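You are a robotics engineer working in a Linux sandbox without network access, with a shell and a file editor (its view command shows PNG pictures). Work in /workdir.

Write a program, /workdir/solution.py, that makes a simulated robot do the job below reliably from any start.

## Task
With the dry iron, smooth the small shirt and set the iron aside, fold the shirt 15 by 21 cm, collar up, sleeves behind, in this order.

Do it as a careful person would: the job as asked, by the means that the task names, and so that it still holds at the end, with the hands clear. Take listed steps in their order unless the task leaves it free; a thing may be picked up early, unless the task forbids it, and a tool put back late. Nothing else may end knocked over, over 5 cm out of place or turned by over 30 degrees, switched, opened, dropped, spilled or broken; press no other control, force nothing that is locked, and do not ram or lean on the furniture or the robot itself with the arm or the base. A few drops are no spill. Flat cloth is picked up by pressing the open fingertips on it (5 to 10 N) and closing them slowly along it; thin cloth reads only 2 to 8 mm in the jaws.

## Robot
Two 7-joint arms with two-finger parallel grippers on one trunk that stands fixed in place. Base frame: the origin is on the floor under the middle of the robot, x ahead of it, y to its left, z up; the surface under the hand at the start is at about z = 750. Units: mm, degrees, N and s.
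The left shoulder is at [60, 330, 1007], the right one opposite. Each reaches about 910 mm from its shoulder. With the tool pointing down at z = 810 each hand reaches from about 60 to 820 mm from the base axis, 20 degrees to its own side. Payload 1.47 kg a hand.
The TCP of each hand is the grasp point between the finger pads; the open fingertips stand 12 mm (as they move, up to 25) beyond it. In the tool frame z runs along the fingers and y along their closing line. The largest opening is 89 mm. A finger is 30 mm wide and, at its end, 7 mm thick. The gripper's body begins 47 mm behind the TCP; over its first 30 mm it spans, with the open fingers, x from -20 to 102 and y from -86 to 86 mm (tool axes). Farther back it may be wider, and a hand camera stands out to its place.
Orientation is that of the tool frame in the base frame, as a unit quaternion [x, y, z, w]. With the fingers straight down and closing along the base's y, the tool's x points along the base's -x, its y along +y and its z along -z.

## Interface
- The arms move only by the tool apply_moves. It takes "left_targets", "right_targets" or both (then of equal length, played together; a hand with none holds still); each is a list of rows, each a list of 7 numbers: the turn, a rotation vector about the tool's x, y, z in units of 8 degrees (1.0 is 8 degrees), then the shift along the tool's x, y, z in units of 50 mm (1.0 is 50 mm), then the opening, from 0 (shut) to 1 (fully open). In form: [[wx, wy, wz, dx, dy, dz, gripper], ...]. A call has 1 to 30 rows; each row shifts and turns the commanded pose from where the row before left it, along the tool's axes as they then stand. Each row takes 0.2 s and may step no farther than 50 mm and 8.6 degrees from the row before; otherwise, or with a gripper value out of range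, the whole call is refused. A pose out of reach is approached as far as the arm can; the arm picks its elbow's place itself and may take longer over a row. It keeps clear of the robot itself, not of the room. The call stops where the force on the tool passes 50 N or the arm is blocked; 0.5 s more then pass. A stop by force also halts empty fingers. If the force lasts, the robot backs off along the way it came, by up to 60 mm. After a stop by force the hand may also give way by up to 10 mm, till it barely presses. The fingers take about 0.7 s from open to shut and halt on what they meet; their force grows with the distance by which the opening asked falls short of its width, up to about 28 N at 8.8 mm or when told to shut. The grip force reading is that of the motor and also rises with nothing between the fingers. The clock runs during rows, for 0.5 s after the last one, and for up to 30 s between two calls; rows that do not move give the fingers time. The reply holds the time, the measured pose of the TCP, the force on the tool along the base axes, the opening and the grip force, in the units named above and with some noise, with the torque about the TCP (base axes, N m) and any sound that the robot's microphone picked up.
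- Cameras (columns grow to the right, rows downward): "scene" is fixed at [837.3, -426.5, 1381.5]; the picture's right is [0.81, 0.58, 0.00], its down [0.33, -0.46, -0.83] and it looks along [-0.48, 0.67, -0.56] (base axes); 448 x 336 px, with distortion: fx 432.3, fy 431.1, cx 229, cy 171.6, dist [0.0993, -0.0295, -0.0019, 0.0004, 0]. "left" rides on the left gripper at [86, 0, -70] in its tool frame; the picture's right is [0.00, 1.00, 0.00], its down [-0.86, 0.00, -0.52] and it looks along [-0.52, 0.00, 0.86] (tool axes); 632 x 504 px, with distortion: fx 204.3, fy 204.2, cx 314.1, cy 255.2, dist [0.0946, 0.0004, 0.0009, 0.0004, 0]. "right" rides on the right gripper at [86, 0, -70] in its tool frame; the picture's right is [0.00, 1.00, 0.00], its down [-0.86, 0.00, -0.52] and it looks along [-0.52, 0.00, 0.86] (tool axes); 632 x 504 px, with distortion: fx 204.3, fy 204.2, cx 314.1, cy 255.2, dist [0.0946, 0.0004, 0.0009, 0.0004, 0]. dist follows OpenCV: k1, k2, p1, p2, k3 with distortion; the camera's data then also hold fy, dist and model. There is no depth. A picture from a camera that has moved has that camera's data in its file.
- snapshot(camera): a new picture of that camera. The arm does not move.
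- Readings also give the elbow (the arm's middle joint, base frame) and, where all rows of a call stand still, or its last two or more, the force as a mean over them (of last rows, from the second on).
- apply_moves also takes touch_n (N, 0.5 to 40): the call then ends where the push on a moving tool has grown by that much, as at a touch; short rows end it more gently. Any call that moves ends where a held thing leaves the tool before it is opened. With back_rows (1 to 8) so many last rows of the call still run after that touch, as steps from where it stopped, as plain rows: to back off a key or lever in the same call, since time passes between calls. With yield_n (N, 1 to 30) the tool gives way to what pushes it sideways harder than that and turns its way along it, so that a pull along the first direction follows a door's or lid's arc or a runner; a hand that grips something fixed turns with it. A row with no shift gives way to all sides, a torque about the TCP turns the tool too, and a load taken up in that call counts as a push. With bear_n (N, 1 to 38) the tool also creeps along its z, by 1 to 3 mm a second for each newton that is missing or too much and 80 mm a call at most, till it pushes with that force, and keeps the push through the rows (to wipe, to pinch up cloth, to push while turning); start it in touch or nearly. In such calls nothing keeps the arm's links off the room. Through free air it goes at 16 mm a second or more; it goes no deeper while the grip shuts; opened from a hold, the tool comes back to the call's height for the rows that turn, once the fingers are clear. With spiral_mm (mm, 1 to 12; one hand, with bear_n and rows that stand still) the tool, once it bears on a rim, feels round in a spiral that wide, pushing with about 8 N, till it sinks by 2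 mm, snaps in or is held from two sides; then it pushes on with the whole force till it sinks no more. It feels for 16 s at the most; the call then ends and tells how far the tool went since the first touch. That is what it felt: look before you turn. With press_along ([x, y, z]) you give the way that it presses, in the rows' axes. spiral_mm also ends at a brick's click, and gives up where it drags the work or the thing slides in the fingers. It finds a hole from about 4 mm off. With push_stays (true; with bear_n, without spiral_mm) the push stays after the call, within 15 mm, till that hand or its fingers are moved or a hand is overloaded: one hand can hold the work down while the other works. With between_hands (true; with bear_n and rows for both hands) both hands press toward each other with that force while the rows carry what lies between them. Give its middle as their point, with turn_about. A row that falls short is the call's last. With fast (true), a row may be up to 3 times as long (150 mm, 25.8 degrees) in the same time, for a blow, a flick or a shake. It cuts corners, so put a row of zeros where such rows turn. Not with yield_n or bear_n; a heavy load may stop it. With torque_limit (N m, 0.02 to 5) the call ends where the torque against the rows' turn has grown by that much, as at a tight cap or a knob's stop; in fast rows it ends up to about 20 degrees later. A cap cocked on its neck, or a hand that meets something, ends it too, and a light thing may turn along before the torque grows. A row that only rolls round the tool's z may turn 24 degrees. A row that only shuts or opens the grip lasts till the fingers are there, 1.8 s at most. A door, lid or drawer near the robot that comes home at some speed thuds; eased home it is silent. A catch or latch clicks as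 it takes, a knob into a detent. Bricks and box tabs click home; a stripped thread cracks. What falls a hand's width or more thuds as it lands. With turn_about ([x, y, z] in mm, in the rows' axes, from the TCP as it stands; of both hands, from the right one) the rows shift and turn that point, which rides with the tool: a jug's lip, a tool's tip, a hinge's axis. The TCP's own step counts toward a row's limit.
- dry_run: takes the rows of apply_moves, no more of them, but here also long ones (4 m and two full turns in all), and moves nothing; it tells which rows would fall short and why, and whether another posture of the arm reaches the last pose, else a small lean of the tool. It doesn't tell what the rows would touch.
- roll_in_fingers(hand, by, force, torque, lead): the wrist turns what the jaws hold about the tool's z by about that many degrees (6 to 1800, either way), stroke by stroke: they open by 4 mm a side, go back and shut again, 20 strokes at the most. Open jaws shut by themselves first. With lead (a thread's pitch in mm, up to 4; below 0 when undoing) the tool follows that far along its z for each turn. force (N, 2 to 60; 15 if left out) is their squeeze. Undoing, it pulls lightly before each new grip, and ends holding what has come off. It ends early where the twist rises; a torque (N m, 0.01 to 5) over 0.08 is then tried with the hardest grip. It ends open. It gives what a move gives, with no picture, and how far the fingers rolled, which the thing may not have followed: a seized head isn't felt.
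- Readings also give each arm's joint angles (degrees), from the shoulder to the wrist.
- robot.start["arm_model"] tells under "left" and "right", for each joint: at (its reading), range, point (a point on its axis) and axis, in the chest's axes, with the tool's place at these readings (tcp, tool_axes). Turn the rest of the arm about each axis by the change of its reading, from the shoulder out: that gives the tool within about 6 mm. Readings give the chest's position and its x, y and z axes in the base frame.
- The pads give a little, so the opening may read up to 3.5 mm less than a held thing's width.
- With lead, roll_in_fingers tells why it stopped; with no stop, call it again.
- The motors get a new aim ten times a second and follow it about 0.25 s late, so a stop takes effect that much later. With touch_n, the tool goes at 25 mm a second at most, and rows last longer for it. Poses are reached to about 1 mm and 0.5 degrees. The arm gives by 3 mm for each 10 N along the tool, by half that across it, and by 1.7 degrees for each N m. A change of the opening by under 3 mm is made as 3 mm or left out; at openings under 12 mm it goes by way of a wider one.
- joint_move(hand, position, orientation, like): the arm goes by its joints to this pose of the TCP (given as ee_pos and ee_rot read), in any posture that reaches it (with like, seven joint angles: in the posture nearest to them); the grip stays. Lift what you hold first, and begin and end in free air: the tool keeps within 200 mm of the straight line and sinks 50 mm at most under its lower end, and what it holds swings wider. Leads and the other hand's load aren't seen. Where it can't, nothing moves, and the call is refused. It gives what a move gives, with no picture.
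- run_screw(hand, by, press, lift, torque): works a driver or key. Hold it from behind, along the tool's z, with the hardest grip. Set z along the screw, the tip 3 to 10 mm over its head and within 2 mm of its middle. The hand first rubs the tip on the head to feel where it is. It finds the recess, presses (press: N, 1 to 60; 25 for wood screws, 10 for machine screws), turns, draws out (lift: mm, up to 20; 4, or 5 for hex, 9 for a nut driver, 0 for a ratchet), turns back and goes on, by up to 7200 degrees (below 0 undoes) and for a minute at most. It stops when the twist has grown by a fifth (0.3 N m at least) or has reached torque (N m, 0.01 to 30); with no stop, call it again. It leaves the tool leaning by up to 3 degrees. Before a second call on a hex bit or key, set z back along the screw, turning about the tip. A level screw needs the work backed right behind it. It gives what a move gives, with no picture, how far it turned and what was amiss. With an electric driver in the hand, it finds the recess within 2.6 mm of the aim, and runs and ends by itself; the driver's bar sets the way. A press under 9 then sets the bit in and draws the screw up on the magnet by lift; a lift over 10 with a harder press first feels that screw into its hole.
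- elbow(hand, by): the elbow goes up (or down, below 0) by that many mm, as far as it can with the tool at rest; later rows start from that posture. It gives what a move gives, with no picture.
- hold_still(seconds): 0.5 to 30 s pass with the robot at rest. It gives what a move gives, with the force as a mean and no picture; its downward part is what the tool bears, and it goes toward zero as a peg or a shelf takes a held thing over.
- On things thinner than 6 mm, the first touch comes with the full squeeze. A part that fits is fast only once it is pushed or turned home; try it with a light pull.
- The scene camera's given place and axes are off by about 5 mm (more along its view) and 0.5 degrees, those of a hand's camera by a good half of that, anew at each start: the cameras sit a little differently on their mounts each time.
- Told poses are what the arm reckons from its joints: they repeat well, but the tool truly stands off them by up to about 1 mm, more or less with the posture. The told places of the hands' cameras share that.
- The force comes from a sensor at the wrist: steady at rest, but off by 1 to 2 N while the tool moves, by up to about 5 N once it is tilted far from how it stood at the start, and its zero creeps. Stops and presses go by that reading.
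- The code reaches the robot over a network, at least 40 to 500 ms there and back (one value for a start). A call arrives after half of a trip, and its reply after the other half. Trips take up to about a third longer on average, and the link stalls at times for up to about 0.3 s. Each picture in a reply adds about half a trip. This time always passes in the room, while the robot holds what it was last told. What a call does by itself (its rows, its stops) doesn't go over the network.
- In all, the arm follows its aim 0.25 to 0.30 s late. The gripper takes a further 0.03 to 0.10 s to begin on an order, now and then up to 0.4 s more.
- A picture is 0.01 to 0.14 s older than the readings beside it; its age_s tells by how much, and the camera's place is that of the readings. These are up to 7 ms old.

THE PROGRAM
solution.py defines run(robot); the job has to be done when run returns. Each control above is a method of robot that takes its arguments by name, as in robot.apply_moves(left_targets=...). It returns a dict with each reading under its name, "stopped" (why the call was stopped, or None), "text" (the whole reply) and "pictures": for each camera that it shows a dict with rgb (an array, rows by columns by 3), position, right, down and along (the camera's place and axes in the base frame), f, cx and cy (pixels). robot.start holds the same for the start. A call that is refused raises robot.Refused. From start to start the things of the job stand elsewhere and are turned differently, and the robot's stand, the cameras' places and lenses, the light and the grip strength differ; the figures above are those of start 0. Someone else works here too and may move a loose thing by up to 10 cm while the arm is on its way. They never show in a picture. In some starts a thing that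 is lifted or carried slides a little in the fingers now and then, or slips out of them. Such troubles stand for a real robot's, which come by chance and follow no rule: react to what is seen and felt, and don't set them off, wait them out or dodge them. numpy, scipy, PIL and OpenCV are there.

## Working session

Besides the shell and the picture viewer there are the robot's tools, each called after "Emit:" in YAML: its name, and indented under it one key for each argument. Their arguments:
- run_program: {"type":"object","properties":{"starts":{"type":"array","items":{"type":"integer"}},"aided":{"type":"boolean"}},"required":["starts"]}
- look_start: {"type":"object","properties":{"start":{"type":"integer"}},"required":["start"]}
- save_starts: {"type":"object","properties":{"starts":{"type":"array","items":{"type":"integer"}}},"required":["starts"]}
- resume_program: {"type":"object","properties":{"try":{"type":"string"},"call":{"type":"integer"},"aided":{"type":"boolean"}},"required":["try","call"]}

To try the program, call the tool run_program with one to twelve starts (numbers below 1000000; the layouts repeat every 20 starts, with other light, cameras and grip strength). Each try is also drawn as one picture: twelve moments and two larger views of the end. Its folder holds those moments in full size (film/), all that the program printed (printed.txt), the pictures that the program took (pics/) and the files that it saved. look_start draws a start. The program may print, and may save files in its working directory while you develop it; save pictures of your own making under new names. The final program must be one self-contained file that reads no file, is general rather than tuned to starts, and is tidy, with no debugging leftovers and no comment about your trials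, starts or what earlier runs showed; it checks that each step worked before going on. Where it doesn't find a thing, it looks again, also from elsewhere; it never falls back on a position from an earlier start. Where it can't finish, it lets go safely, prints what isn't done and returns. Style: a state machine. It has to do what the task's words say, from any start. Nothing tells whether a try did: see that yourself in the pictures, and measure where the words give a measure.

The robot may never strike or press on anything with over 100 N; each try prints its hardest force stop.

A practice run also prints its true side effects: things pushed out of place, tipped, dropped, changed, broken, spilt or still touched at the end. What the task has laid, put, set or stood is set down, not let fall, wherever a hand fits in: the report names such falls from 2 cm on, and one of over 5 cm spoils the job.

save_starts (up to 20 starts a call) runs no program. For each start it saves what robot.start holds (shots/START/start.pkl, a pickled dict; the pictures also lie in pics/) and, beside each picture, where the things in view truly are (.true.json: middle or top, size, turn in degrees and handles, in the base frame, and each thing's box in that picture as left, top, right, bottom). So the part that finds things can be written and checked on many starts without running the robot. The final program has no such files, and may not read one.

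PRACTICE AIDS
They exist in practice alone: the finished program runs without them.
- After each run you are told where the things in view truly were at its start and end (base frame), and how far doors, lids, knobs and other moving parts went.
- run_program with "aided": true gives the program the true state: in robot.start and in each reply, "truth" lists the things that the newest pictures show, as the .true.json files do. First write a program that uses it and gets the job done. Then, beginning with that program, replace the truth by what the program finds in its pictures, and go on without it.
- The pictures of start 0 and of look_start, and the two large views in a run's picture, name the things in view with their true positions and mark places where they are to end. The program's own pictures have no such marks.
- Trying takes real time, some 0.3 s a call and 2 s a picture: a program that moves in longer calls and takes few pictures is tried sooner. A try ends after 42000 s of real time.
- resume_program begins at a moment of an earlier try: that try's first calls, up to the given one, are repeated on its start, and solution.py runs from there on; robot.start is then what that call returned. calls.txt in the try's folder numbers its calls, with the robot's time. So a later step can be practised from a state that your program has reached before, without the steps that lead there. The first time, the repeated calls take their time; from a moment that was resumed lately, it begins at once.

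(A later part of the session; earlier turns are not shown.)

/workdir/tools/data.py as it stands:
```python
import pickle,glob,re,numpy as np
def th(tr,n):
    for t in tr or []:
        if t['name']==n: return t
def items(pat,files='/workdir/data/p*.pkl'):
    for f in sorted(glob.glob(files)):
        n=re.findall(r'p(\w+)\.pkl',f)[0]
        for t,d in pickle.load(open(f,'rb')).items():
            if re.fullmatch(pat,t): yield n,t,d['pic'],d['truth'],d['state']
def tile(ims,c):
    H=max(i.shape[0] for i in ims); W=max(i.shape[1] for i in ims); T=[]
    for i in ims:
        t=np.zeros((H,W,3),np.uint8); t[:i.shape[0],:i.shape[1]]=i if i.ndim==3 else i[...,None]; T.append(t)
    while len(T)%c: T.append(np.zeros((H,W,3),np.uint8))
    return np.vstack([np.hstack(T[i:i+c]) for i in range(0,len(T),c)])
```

```bash
cd /workdir; ls; ls src tools dev data; cat src/a_head.py
```

```text
data
dev
out
pics
runs
shots
solution.py
src
start0
tools
data:
p200.pkl
p201.pkl
p202.pkl
p203.pkl
p205.pkl
p206.pkl
p208.pkl
p211.pkl
p214.pkl
p217.pkl
p218.pkl
p219.pkl

dev:
e1.py
e2.py
e3.py
e4.py
e5.py
e6.py
lib0.py
lib1.py

src:
a_head.py
b_vision.py

tools:
data.py
dump.py
fake.py
kin.py
lib.py
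mont.py
o1.py
sheet.py
vis.py
z.py
"""Iron a small shirt, set the iron back on its rest, and fold the shirt to 15 by 21 cm.

Lengths are in mm and angles in degrees. A place on the table is a complex number, x + iy in
the base frame. The job is a state machine (class Job); it finds things with the hand cameras.
"""
from collections import namedtuple

import cv2
import numpy as np
from scipy import ndimage
from scipy.spatial.transform import Rotation

TABLE_Z = 750
PACKET_WIDTH, PACKET_LENGTH = 150, 210


# ---------------------------------------------------------------- geometry

def way(angle):
    """The unit step along a heading."""
    return np.exp(1j * np.radians(angle))


def wrap(angle):
    return (angle + 180) % 360 - 180


def xyz(place, z):
    place = np.asarray(place)
    return np.stack(np.broadcast_arrays(place.real, place.imag, z), -1).astype(float)


def mirrored(half):
    """A closed outline from its half on one side of the real axis."""
    half = np.array(half)
    return np.r_[half, half[::-1].conj()]


def spaced(line, step):
    """Points along a broken line, at most `step` apart."""
    pieces = [np.linspace(a, b, int(np.ceil(abs(b - a) / step)), endpoint=False)
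              for a, b in zip(line[:-1], line[1:])]
    return np.concatenate(pieces + [line[-1:]])


class Frame(namedtuple("Frame", "origin heading")):
    """How a thing lies on the table. Its own coordinates are u + iv, with u along the heading."""

    def at(self, own):
        return self.origin + np.asarray(own) * way(self.heading)

    def own(self, place):
        return (place - self.origin) / way(self.heading)

    def shifted(self, by):
        return Frame(self.origin + by, self.heading)


class Grid:
    """Square cells on the table, around a frame's origin. Rows run along u, columns along v."""

    def __init__(self, frame, half_u, half_v, cell):
        self.frame, self.cell = frame, cell
        self.u = np.arange(-(half_u // cell), half_u // cell + 1) * cell
        self.v = np.arange(-(half_v // cell), half_v // cell + 1) * cell
        self.own = self.u[:, None] + 1j * self.v
        self.places = frame.at(self.own)

    def index(self, places):
        """Fractional rows and columns of these places."""
        own = (self.frame.own(places) - self.own[0, 0]) / self.cell
        return own.real, own.imag

    def filled(self, outline):
        rows, columns = self.index(outline)
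        mask = np.zeros(self.own.shape, np.uint8)
        cv2.fillPoly(mask, [np.round(np.c_[columns, rows] * 16).astype(np.int32)], 1, shift=4)
        return mask > 0

    def distance_to(self, mask):
        return ndimage.distance_transform_edt(~mask) * self.cell

    def without_thin(self, mask, width):
        """The mask without its parts that are narrower than `width`."""
        size = int(width // self.cell) | 1
        disc = cv2.getStructuringElement(cv2.MORPH_ELLIPSE, (size, size))
        return cv2.morphologyEx(mask.astype(np.uint8), cv2.MORPH_OPEN, disc) > 0


# ---------------------------------------------------------------- the things' shapes

# The shirt lies face down; u runs from its middle to the collar.
SHIRT = mirrored([-215, -215 + 46j, -211 + 80j, -204 + 103j, -192 + 131j, -175 + 154j, 34 + 156j,
                  16 + 194j, 59 + 224j, 173 + 132j, 200 + 60j, 206])
SHIRT_RADIUS = 233
COLLAR = mirrored([178, 186 + 68j, 210 + 68j])

# The iron, from the point of its handle over which it balances; u runs to the nose.
SOLE = mirrored([-80 + 44j, -30 + 52j, 20 + 50j, 70 + 36j, 110 + 17j, 138])
IRON_BODY = mirrored([-90 + 48j, -30 + 58j, 20 + 56j, 70 + 42j, 110 + 23j, 144])
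DIAL_U, DIAL_RADIUS = 82, 15
DIAL_HEIGHT, GRIP_HEIGHT = 115, 97
CORD_OUTLET = -50 - 87j

# The iron's rest, from where the iron's balance point belongs.
REST = mirrored([-90 + 68j, 146 + 68j])
REST_RAILS = [mirrored([-68 + 4j, 124 + 4j]) + 1j * v for v in (-37.5, -12.5, 12.5, 37.5)]
REST_TOP = TABLE_Z + 9
```

```bash
cd /workdir; cat src/b_vision.py
```

```text
# ---------------------------------------------------------------- seeing

# What the open gripper, or the gripper with the iron in it, hides in its camera (column, row).
BEHIND_OPEN_GRIPPER = [(0, 455), (85, 375), (140, 360), (195, 278), (232, 278), (246, 325),
                       (215, 420), (415, 420), (384, 325), (398, 278), (435, 278), (490, 360),
                       (545, 375), (632, 455), (632, 504), (0, 504)]
BEHIND_HELD_IRON = [(0, 490), (120, 385), (215, 330), (225, 235), (140, 245), (140, 195),
                    (225, 165), (235, 105), (315, 80), (395, 105), (410, 200), (410, 330),
                    (510, 385), (632, 490), (632, 504), (0, 504)]
RED = 0.115


# The open finger's outline in the tool frame, edge by edge: start, end and the way out of it.
FINGER_EDGES = [((15, 54.5, -24), (15, 51, 9), (0, 1, 0)), ((15, 50, 11), (15, 46, 11), (1, 0, 1)),
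                ((12, 44.4, 12), (-13, 44.4, 12), (0, -1, 0)),
                ((-15, 44.4, 10), (-15, 44.4, -24), (0, -1, 0))]


def project(picture, points):
    """The rows and columns at which points of the base frame appear."""
    rays = points - picture["position"]
    depth = np.maximum(rays @ picture["along"], 1)
    x, y = rays @ picture["right"] / depth, rays @ picture["down"] / depth
    k1, k2, p1, p2, k3 = picture["dist"]
    r2 = x * x + y * y
    radial = 1 + r2 * (k1 + r2 * (k2 + r2 * k3))
    return [picture["cy"] + picture["fy"] * (y * radial + p1 * (r2 + 2 * y * y) + 2 * p2 * x * y),
            picture["cx"] + picture["f"] * (x * radial + 2 * p1 * x * y + p2 * (r2 + 2 * x * x))]


class Mount:
    """How far a hand camera sits from its told place, judged by where it sees the open fingers."""

    def __init__(self):
        steps = np.arange(-10, 11.)
        self.offsets = np.stack(np.meshgrid(steps, steps, steps, indexing="ij"), -1)
        self.evidence = np.zeros(self.offsets.shape[:3])
        self.offset = np.zeros(3)

    def learn(self, picture, position, rotation):
        light = np.log(picture["rgb"][..., 0] + 10.0)
        for start, end, out in FINGER_EDGES:
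            for side in ([1, 1, 1], [1, -1, 1]):
                edge = np.linspace(start, end, 6) * side - self.offsets[..., None, :]
                outside, inside = (ndimage.map_coordinates(light, project(
                    picture, position + (edge + by) @ rotation.as_matrix().T), order=1)
                    for by in (np.multiply(out, side), -np.multiply(out, side)))
                self.evidence += np.clip(outside - inside, -0.2, 0.6).mean(-1)
        self.offset = self.offsets[self.evidence >= 0.97 * self.evidence.max()].mean(axis=0)


class View:
    """One picture. The table is red; cloth and metal are not, in light or in shadow."""

    def __init__(self, picture, hidden, correction):
        self.picture = dict(picture, position=picture["position"] + correction)
        rgb = cv2.GaussianBlur(picture["rgb"].astype(np.float32), (0, 0), 0.7)
        r, g, b = rgb.transpose(2, 0, 1)
        covered = cv2.fillPoly(np.zeros(r.shape, np.uint8), [np.array(hidden)], 1) > 0
        self.redness = (r - g) / (r + g + 10)
        white = ~covered & (b >= np.percentile(b[~covered], 95))
        self.redness -= np.clip(np.median(self.redness[white]), -0.06, 0.06)
        self.light = np.log(r + 10)
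        self.redness[covered] = self.light[covered] = np.nan

    def sample(self, layer, places, z):
        """The layer's values where these points appear; NaN where they are not in view."""
        pixels = project(self.picture, xyz(places, z))
        return ndimage.map_coordinates(layer, pixels, order=1, cval=np.nan)

    def slide(self, place, z, to_z):
        """Where the line of sight through a point passes another height."""
        x, y, height = self.picture["position"]
        foot = complex(x, y)
        return foot + (place - foot) * (height - to_z) / (height - z)


def redness(views, places, z):
    """Glare on the table moves with the camera, so the reddest view counts."""
    return np.fmax.reduce([view.sample(view.redness, places, z) for view in views])


def paleness(views, places, z):
    """1 on cloth or metal, -1 on the bare table, 0 where nothing is seen."""
    return np.nan_to_num(np.clip((RED - redness(views, places, z)) / 0.04, -1, 1))


def best_match(grid, values, pattern, headings, radius):
    """The frame in which `pattern(grid, frame)` agrees best with the values on the grid."""
    patch = Grid(Frame(0, grid.frame.heading), radius, radius, grid.cell)
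    best = (-np.inf, None)
    for heading in headings:
        kernel = pattern(patch, Frame(0, heading)).astype(np.float32)
        score = cv2.filter2D(values.astype(np.float32), -1, kernel / abs(kernel).sum(),
                             borderType=cv2.BORDER_CONSTANT)
        if score.max() > best[0]:
            best = (score.max(), Frame(grid.places.flat[score.argmax()], heading))
    return best


def rimmed(grid, inside, width):
    """+1 in a band inside a shape's edge, -1 in a band outside it."""
    return (1.0 * (inside & (grid.distance_to(~inside) <= width))
            - (~inside & (grid.distance_to(inside) <= width)))


def fit_shirt(views, shirt, part=lambda own: True):
    """Fit the shirt's outline, or a part of it, to the edges near it.

    Returns the frame and the share of the points in view that have an edge within 6 mm.
    """
    line = spaced(SHIRT, 8)
    points, steps = (line[1:] + line[:-1]) / 2, np.diff(line)
    chosen = part(points) & ((points.real < COLLAR[0].real) | (abs(points.imag) > 80))
    points, outward = points[chosen], (1j * steps / abs(steps))[chosen]
    offsets = np.arange(-24, 25)
    for tolerance in (12, 6, 4):
        across = shirt.at(points[:, None] + outward[:, None] * offsets)
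        pale = paleness(views, across, TABLE_Z + 3)
        drop = ndimage.correlate1d(pale, np.r_[np.ones(6), 0, -np.ones(6)] / 12, mode="nearest")
        error = offsets[np.argmax(drop - 0.01 * abs(offsets), axis=1)]
        found, in_view = drop.max(axis=1) > 0.6, pale[:, 18:31].all(axis=1)
        if found.sum() < 0.3 * len(points):
            return shirt, 0
        slopes = np.c_[outward.real, outward.imag, (1j * points * outward.conj()).real]
        step = np.zeros(3)
        for _ in range(8):
            weight = found / np.hypot(1, (error - slopes @ step) / tolerance) ** 2
            step = np.linalg.lstsq(slopes * weight[:, None], error * weight, rcond=None)[0]
        shirt = Frame(shirt.at(complex(*step[:2])), wrap(shirt.heading + np.degrees(step[2])))
    return shirt, np.mean((found & (abs(error - slopes @ step) < 6))[in_view])


def find_shirt(views, near):
    """The shirt lying open, or None."""
    grid = Grid(Frame(near, 0), 480, 480, 6)
    _, shirt = best_match(grid, paleness(views, grid.places, TABLE_Z + 3),
                          lambda patch, frame: rimmed(patch, patch.filled(frame.at(SHIRT)), 30),
                          range(-180, 180, 6), SHIRT_RADIUS + 36)
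    shirt, share = fit_shirt(views, shirt)
    return shirt if share > 0.6 else None


def find_table_edge(views, near):
    """The x of the table's edge on the robot's side."""
    grid = Grid(Frame(near, 0), 450, 330, 3)
    red = redness(views, grid.places, TABLE_Z)
    share = (red > RED + 0.08).sum(axis=1) / np.maximum(np.isfinite(red).sum(axis=1), 1)
    beyond = np.flatnonzero((share < 0.1) & (grid.u < -100))
    return near.real + grid.u[beyond.max() + 1 if len(beyond) else 0]


def find_other_things(views, grid, shirt):
    """The cells on which something other than the shirt lies or stands."""
    pale = paleness(views, grid.places, TABLE_Z + 3) > 0
    return grid.without_thin(pale & (grid.distance_to(grid.filled(shirt.at(SHIRT))) > 8), 22)


def find_cloth(views, grid, table_edge, z):
    """The cells of the piece of cloth that covers most of the grid's middle."""
    pale = (paleness(views, grid.places, z) > 0) & (grid.places.real > table_edge + 3)
    pieces, _ = ndimage.label(grid.without_thin(pale, 22))
    counts = np.bincount(pieces[abs(grid.own) < 90], minlength=2)
    return pieces == counts[1:].argmax() + 1


DBG = []
Iron = namedtuple("Iron", "frame sole_z")


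def iron_marks():
    """Points on the iron's black parts and points just beside them: (own place, height) each."""
    def row(a, b, height, count):
        return [(place, height) for place in np.linspace(a, b, count)]

    sleeve = np.array([-52 - 35j, -44 - 68j]) + SD
    dark = row(*sleeve, SH, 8) + row(-83 - 2j, -83 + 2j, 81, 3)
    beside = (row(*(sleeve + 13), SH, 8)[4:] + row(*(sleeve - 13), SH, 8)[4:]
              + row(-93 - 4j, -93 + 4j, 81, 3))
    for side in (1j, -1j):
        dark += (row(-57 + 10 * side, 58 + 10 * side, 104, 8)
                 + row(-73 + 10 * side, -71 + 32 * side, 31, 4)
                 + row(-67 + 34 * side, 23 + 27 * side, 41, 6))
        beside += (row(-91 + 14 * side, -89 + 40 * side, 31, 4)
                   + row(-67 + 53 * side, 33 + 53 * side, 21, 6)
                   + row(53 + 25 * side, 83 + 25 * side, 104, 3))
    return [(np.array([p for p, _ in marks]), np.array([h for _, h in marks]))
            for marks in (dark, beside)]


def find_rings(view, grid, z):
    """The places that look most like the bright rim of the iron's dial."""
    light = view.sample(view.light, grid.places, z).astype(np.float32)

    def moved(by):
        shift = np.float32([[1, 0, -by.imag / grid.cell], [0, 1, -by.real / grid.cell]])
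        return cv2.warpAffine(light, shift, light.shape[::-1], borderValue=np.nan)

    score = np.zeros_like(light)
    for spoke in way(np.arange(0, 360, 15)):
        flanks = np.maximum(moved(spoke * (DIAL_RADIUS - 4.5)), moved(spoke * (DIAL_RADIUS + 4.5)))
        score += np.nan_to_num(np.clip(moved(spoke * DIAL_RADIUS) - flanks, -0.1, 0.3)) / 24
    peaks = (score == ndimage.maximum_filter(score, 15)) & (score > 0.06)
    return grid.places[peaks][np.argsort(-score[peaks])[:5]]


def find_iron(view, near, radius):
    """The iron standing on its sole, or None: a dial, with the black body on one side of it."""
    ring_z = TABLE_Z + 5 + DIAL_HEIGHT
    headings = np.arange(-180, 180)[:, None, None]
    soles = TABLE_Z + np.arange(-2, 15.)[None, :, None]
    best, iron = 0.3, None
    for ring in find_rings(view, Grid(Frame(near, 0), radius, radius, 1), ring_z):
        frames = Frame(view.slide(ring, ring_z, soles + DIAL_HEIGHT) - DIAL_U * way(headings),
                       headings)
        marks = [(frames.at(own), soles + height) for own, height in iron_marks()]
        level = np.nanpercentile(view.sample(view.light, *marks[0]), 3)
        unlike_black = np.maximum((view.light - level - 0.2) / 0.7, (view.redness - 0.12) / 0.15)
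        dark, beside = (np.nan_to_num(view.sample(np.clip(unlike_black, 0, 1), *mark), nan=0.5)
                        for mark in marks)
        score = ndimage.gaussian_filter(beside.mean(-1) - dark.mean(-1), 1.2,
                                        mode=("wrap", "nearest"))
        if score.max() > best:
            best = score.max(); DBG.append(best)
            i, j = np.unravel_index(score.argmax(), score.shape)
            iron = Iron(Frame(frames.origin[i, j, 0], headings[i, 0, 0]), soles[0, j, 0])
    return iron


def find_rest(view, near, iron=None):
    """The rest within about 13 cm of where it was, or None. An iron hides the part under it."""
    def pattern(patch, frame):
        plate = patch.filled(frame.at(REST))
        rails = np.any([patch.filled(frame.at(rail)) for rail in REST_RAILS], axis=0)
        return 1.0 * plate - 2.5 * rails - (~plate & (patch.distance_to(plate) < 16))

    grid = Grid(near, 290, 220, 2)
    pale = paleness([view], grid.places, REST_TOP - 3)
    if iron:
        pale[grid.filled(iron.at(IRON_BODY))] = 0
    score, rest = best_match(grid, pale, pattern, near.heading + np.arange(-30, 31, 3), 180)
    return rest if score > 0.2 else None
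```

```bash
cd /workdir; cat tools/lib.py; cat /tmp/a.py
```

```text
import sys; sys.path.insert(0,'/workdir/tools')
from data import *
import cv2,time,glob
exec(''.join(open(f).read() for f in sorted(glob.glob('/workdir/src/[a-d]_*.py'))))
TP=np.array([-175-154j,-175+154j,172+131j,172-131j,205])
def true_shirt(tr):
    t=th(tr,'small shirt'); P=np.array(t['own_corners']+[t['neck']])[:,:2]@[1,1j]
    r=((P-P.mean())*(TP-TP.mean()).conj()).sum(); r/=abs(r); return Frame(P.mean()-r*TP.mean(),np.degrees(np.angle(r)))
def true_iron(tr):
    t=th(tr,'dry iron'); h=t['handles'][0]; return Frame(complex(*h[:2])-4*way(t['yaw']),t['yaw']),h[2]-102
def err(T,F): e=T.own(F.origin); return f"{e.real:.0f},{e.imag:.0f},{wrap(F.heading-T.heading):.1f}"
MOUNTS={}
def view(n,t,c,st,hidden=None):
    h={'l':'left','r':'right'}[t[0]]; m=MOUNTS.setdefault((n,h),Mount()); R=Rotation.from_quat(st[h+'_ee_rot'])
    if st[h+'_finger_gap']>87: m.learn(c,np.array(st[h+'_ee_pos']),R)
    return View(c,hidden or BEHIND_OPEN_GRIPPER,R.apply(m.offset))
import json,pickle
def starts(h):
    for d in sorted(glob.glob('/workdir/shots/*'),key=lambda d:int(d.split('/')[-1])):
        st=pickle.load(open(d+'/start.pkl','rb')); tr=sum((json.load(open(f))['things'] for f in glob.glob(d+'/pics/*.true.json')),[])
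        yield 's'+d.split('/')[-1],h[0]+'_start',st['pictures'][h],tr,st
exec(open('/workdir/tools/lib.py').read())
V=[(n,t,view(n,t,c,st),true_iron(tr)) for n,t,c,tr,st in items('l_(survey|over|hover60|drop60)')]
for SD,SH in ((0,73),(-3,73),(3,73),(0,83),(-3,83),(0,63)):
    R={}
    for n,t,v,(T,z) in V:
        I=find_iron(v,T.origin+70,60); e=T.own(I.frame.origin); R.setdefault(t,[]).append((e.real,e.imag,wrap(I.frame.heading-T.heading),I.sole_z-z,DBG[-1]*10))
    print(SD,SH,*[f"{t[2:]} {np.median(r,0).round(1)} max {abs(np.array(r)).max(0).round()[:4]}" for t,r in R.items()],sep='\n   ')
```

```bash
cd /workdir; cat dev/lib0.py; cat dev/lib1.py | head -150
```

```text
import time, pickle, json
import numpy as np, cv2
from scipy.spatial.transform import Rotation as Rot
HANDS=('left','right')
def print(*a):
    with open('log.txt','a') as f: f.write(' '.join(str(x) for x in a)+'\n')
def down(yaw=0.,tilt=0.):
    """tool pointing down, turned by yaw about the vertical; tilt leans the fingers toward heading yaw"""
    return Rot.from_euler('z',yaw,degrees=True)*Rot.from_euler('y',180-tilt,degrees=True)
def out(yaw=0.,tilt=0.,roll=0.):
    return Rot.from_euler('z',yaw,degrees=True)*Rot.from_euler('y',-tilt,degrees=True)*Rot.from_euler('x',180,degrees=True)*Rot.from_euler('z',roll,degrees=True)
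SH={'left':np.array([60.,330]),'right':np.array([60.,-330])}
def heading(h,p): d=np.array(p[:2])-SH[h]; return np.degrees(np.arctan2(d[1],d[0]))
class Bot:
    def jm(s,h,p,R):
        a=heading(h,p)*(-1 if h=='left' else 1)
        s.last=s.r.joint_move(hand=h,position=[float(v) for v in p],orientation=[float(v) for v in R.as_quat()],like=[a,10,0,100,0,60,0])
        s.cmd[h]=s.meas(h)
    def __init__(s,robot):
        s.r=robot; s.last=robot.start
        s.cmd={h:s.meas(h) for h in HANDS}
        s.grip={h:(1.0 if s.last[h+'_finger_gap']>85 else (0.0 if s.last[h+'_grasp_force']>5 else s.last[h+'_finger_gap']/89)) for h in HANDS}
        s.t0=time.time()
    def meas(s,h): return np.array(s.last[h+'_ee_pos'],float),Rot.from_quat(s.last[h+'_ee_rot'])
    def sync(s):
        for h in HANDS: s.cmd[h]=s.meas(h)
    def log(s,tag,hs=HANDS):
        l=s.last
        print(f"[{tag}] t={l['time_s']} real={time.time()-s.t0:.0f} {str(l.get('stopped') or '')[:70]}")
        for h in hs:
            e=(s.cmd[h][1].inv()*s.meas(h)[1]).as_rotvec(degrees=True)
            print('   ',h[0],np.round(l[h+'_ee_pos'],1).tolist(),'F',l[h+'_force'],'gap',l[h+'_finger_gap'],l[h+'_grasp_force'],'q',[round(x) for x in l[h+'_joint angles']])
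    def rows(s,h,poses):
        p,R=s.cmd[h]; out=[]
        for q,S,g in poses:
            out.append([*((R.inv()*S).as_rotvec(degrees=True)/8),*(R.inv().apply(q-p)/50),min(1.,max(0.,float(g)))])
            p,R=q,S
        return [[float(v) for v in r] for r in out]
    def play(s,plans,**kw):
        n=len(next(iter(plans.values())))
        for i in range(0,n,30):
            a={h+'_targets':s.rows(h,pl[i:i+30]) for h,pl in plans.items()}
            if max(np.linalg.norm(r[3:6]) for v in a.values() for r in v)>1: raise RuntimeError('long row')
            s.last=s.r.apply_moves(**a,**kw)
            for h,pl in plans.items():
                q,S,g=pl[i:i+30][-1]; s.cmd[h]=(q,S); s.grip[h]=g
            short=[l for l in s.last['text'].split('\n') if 'out of reach' in l]
            if short: print('SHORT',short)
            if short or s.last['stopped'] or 'bear_n' in kw or 'touch_n' in kw:
                for h in plans: s.cmd[h]=s.meas(h)
            if s.last['stopped']: break
        return s.last
    def line(s,h,q,S=None,g=None,n=None,step=40,start=None):
        p,R,g0=start or (*s.cmd[h],s.grip[h])
        q=np.array(q,float); S=R if S is None else S; g=g0 if g is None else g
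        w=(R.inv()*S).as_rotvec()
        n=n or max(1,int(np.ceil(np.linalg.norm(q-p)/step)),int(np.ceil(np.degrees(np.linalg.norm(w))/7.5)))
        return [(p+(q-p)*k/n,R*Rot.from_rotvec(w*k/n),g0+(g-g0)*k/n) for k in range(1,n+1)]
    def go(s,h,q,S=None,g=None,step=40,n=None,**kw):
        return s.play({h:s.line(h,q,S,g,step=step,n=n)},**kw)
    def go2(s,tg,step=40,n=None,**kw):
        n=n or max(len(s.line(h,*t,step=step)) for h,t in tg.items())
        return s.play({h:s.line(h,*t,n=n) for h,t in tg.items()},**kw)
    def snap(s,c):
        r=s.r.snapshot(camera=c); s.last=r if 'left_ee_pos' in r else s.last
        s.truth=r.get('truth'); return r['pictures'][c]
def thing(truth,name):
    if isinstance(truth,dict): truth=truth['things']
    for t in truth or []:
        if t['name']==name: return t

def frame(sh):
    oc=np.array(sh['own_corners'])[:,:2]; O=(oc[0]+oc[1])/2; u=np.array(sh['neck'][:2])-O; u/=np.linalg.norm(u)
    v=np.array([-u[1],u[0]]); v=v if v[1]>0 else -v
    return O,u,v

def sh_str(tr):
    t=thing(tr,'small shirt')
    return 'no shirt' if t is None else f"shirt c{[int(x) for x in t['centre']]} oc{[[int(x) for x in p] for p in t['own_corners']]} neck{[int(x) for x in t['neck']]} top{t['top_z']} open{t['lies_open']}"
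def ir_str(tr):
    t=thing(tr,'dry iron'); return 'no iron' if t is None else f"iron h{t['handles'][0]} yaw{t['yaw']} tilt{t['tilt']}"
def dry(b,plans):
    r=b.r.dry_run(**{h+'_targets':b.rows(h,pl) for h,pl in plans.items()}); return r['text']
def ang(v): return float(np.degrees(np.arctan2(v[1],v[0])))
def wrap(a): return (a+180)%360-180
def ztouch(t): t=np.radians(abs(t)); return 752.5+24.5*np.cos(t)+15*np.sin(t)

TP=np.array([[0,-154],[0,154],[347,131],[347,-131],[380,0.]])
class Fr:
    def __init__(s,O,u): s.O=np.array(O,float); s.u=np.array(u,float); s.v=np.array([-u[1],u[0]])
    def W(s,U,V,z=None):
        p=s.O+U*s.u+V*s.v; return p if z is None else np.r_[p,z]
    def L(s,p): d=np.array(p[:2])-s.O; return np.array([d@s.u,d@s.v])
def pts(tr):
    t=thing(tr,'small shirt'); return np.array(t['own_corners']+[t['neck']],float)
def fit(tr,idx=(0,1,2,3,4)):
    P=pts(tr)[list(idx),:2]; T=TP[list(idx)]
    a=(P-P.mean(0))@[1,1j]; t=(T-T.mean(0))@[1,1j]; r=(a*t.conj()).sum(); r/=abs(r)
    O=P.mean(0)@[1,1j]-r*(T.mean(0)@[1,1j]); return Fr([O.real,O.imag],[r.real,r.imag])
def rel(tr,F):
    try: return str([[int(round(x)) for x in (*F.L(p),p[2]-750)] for p in pts(tr)])+' top %s'%thing(tr,'small shirt')['top_z']
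    except Exception as e: return 'no shirt'
def V3(v): return np.r_[v,0.]
def look(b,c,F,tag,z=975):
    b.go2({'left':([360,330,960],out(0,0),1),'right':([c[0]-165,c[1],z],out(0,31),1)},step=48)
    b.snap('right'); print(tag,rel(b.truth,F))
def hold(p,R,g,n): return [(p,R,g)]*n


def jm(b,h,p,R,j7=None):
    a=heading(h,p); sg=-1 if h=='left' else 1
    x=R.apply([1,0,0]); y=wrap(ang(x)-a)
    like=[sg*a-20,35,30,100,-25,55,float(np.clip(-sg*y+12,-172,172)) if j7 is None else j7]
    b.last=b.r.joint_move(hand=h,position=[float(v) for v in p],orientation=[float(v) for v in R.as_quat()],like=like); b.cmd[h]=b.meas(h)
def short(b,h='left'):
    l=b.last; return f"t{l['time_s']} {np.round(l[h+'_ee_pos']).astype(int).tolist()} F{l[h+'_force']} T{l[h+'_wrist_torque']} gap{l[h+'_finger_gap']} j7={l[h+'_joint angles'][6]:.0f} {ir_str(l['truth'])}"
def run(robot):
    try: main(robot)
    except Exception:
        import traceback; print(traceback.format_exc())
KEY={0: [434.1, 434.5, 1068.9, 458.8, -60.6, 990.1], 1: [396.5, 238.6, 1091.5, 459.7, -51.8, 1015.2], 2: [416.0, 203.5, 1076.1, 381.2, -88.5, 1080.3], 3: [392.8, 361.8, 1088.4, 389.9, -39.3, 1091.2], 4: [435.1, 309.9, 1037.0, 441.9, -136.7, 1026.4], 5: [326.0, 629.3, 1091.0, 452.1, -97.2, 1035.0], 6: [382.2, 372.5, 1057.9, 531.7, -18.0, 1008.9], 7: [404.8, 361.2, 1035.9, 450.6, -107.3, 1002.0], 8: [429.9, 475.4, 1050.2, 462.5, -7.3, 1088.6], 9: [296.1, 654.0, 1073.0, 375.0, -115.4, 1074.0], 10: [494.3, 399.6, 1038.6, 455.4, -82.1, 1032.8], 11: [417.9, 198.5, 1017.3, 593.8, -218.0, 988.5], 12: [415.2, 299.1, 1043.4, 384.2, -75.0, 1080.6], 13: [441.3, 300.6, 1026.6, 441.2, -139.2, 1028.6], 14: [323.1, 631.8, 984.9, 440.2, -142.1, 1063.1], 15: [469.2, 425.4, 1041.3, 501.8, -11.6, 986.8], 16: [411.7, 211.2, 1085.1, 444.3,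 -129.4, 1047.2], 17: [449.2, 445.9, 1043.2, 457.3, -65.7, 1008.6], 18: [441.4, 337.3, 1052.5, 497.5, -10.2, 1003.3], 19: [261.9, 675.9, 1085.4, 520.9, -71.0, 1041.8], 27: [469.7, 398.4, 1064.0, 462.2, -23.8, 1061.9], 39: [396.2, 358.1, 1057.4, 384.3, -76.0, 1092.0], 47: [501.4, 374.0, 1017.7, 388.2, -54.8, 1070.3], 59: [429.7, 334.7, 1062.7, 459.0, -58.7, 1005.7], 79: [494.1, 412.1, 1048.2, 458.8, -61.0, 1015.4], 99: [373.1, 370.7, 1093.2, 460.9, -41.7, 1007.5], 119: [261.7, 676.0, 1019.7, 458.6, -63.2, 1021.8]}
def which(robot):
    p=np.r_[robot.start['left_ee_pos'],robot.start['right_ee_pos']]
    return min(KEY,key=lambda k:np.linalg.norm(p-KEY[k]))
```

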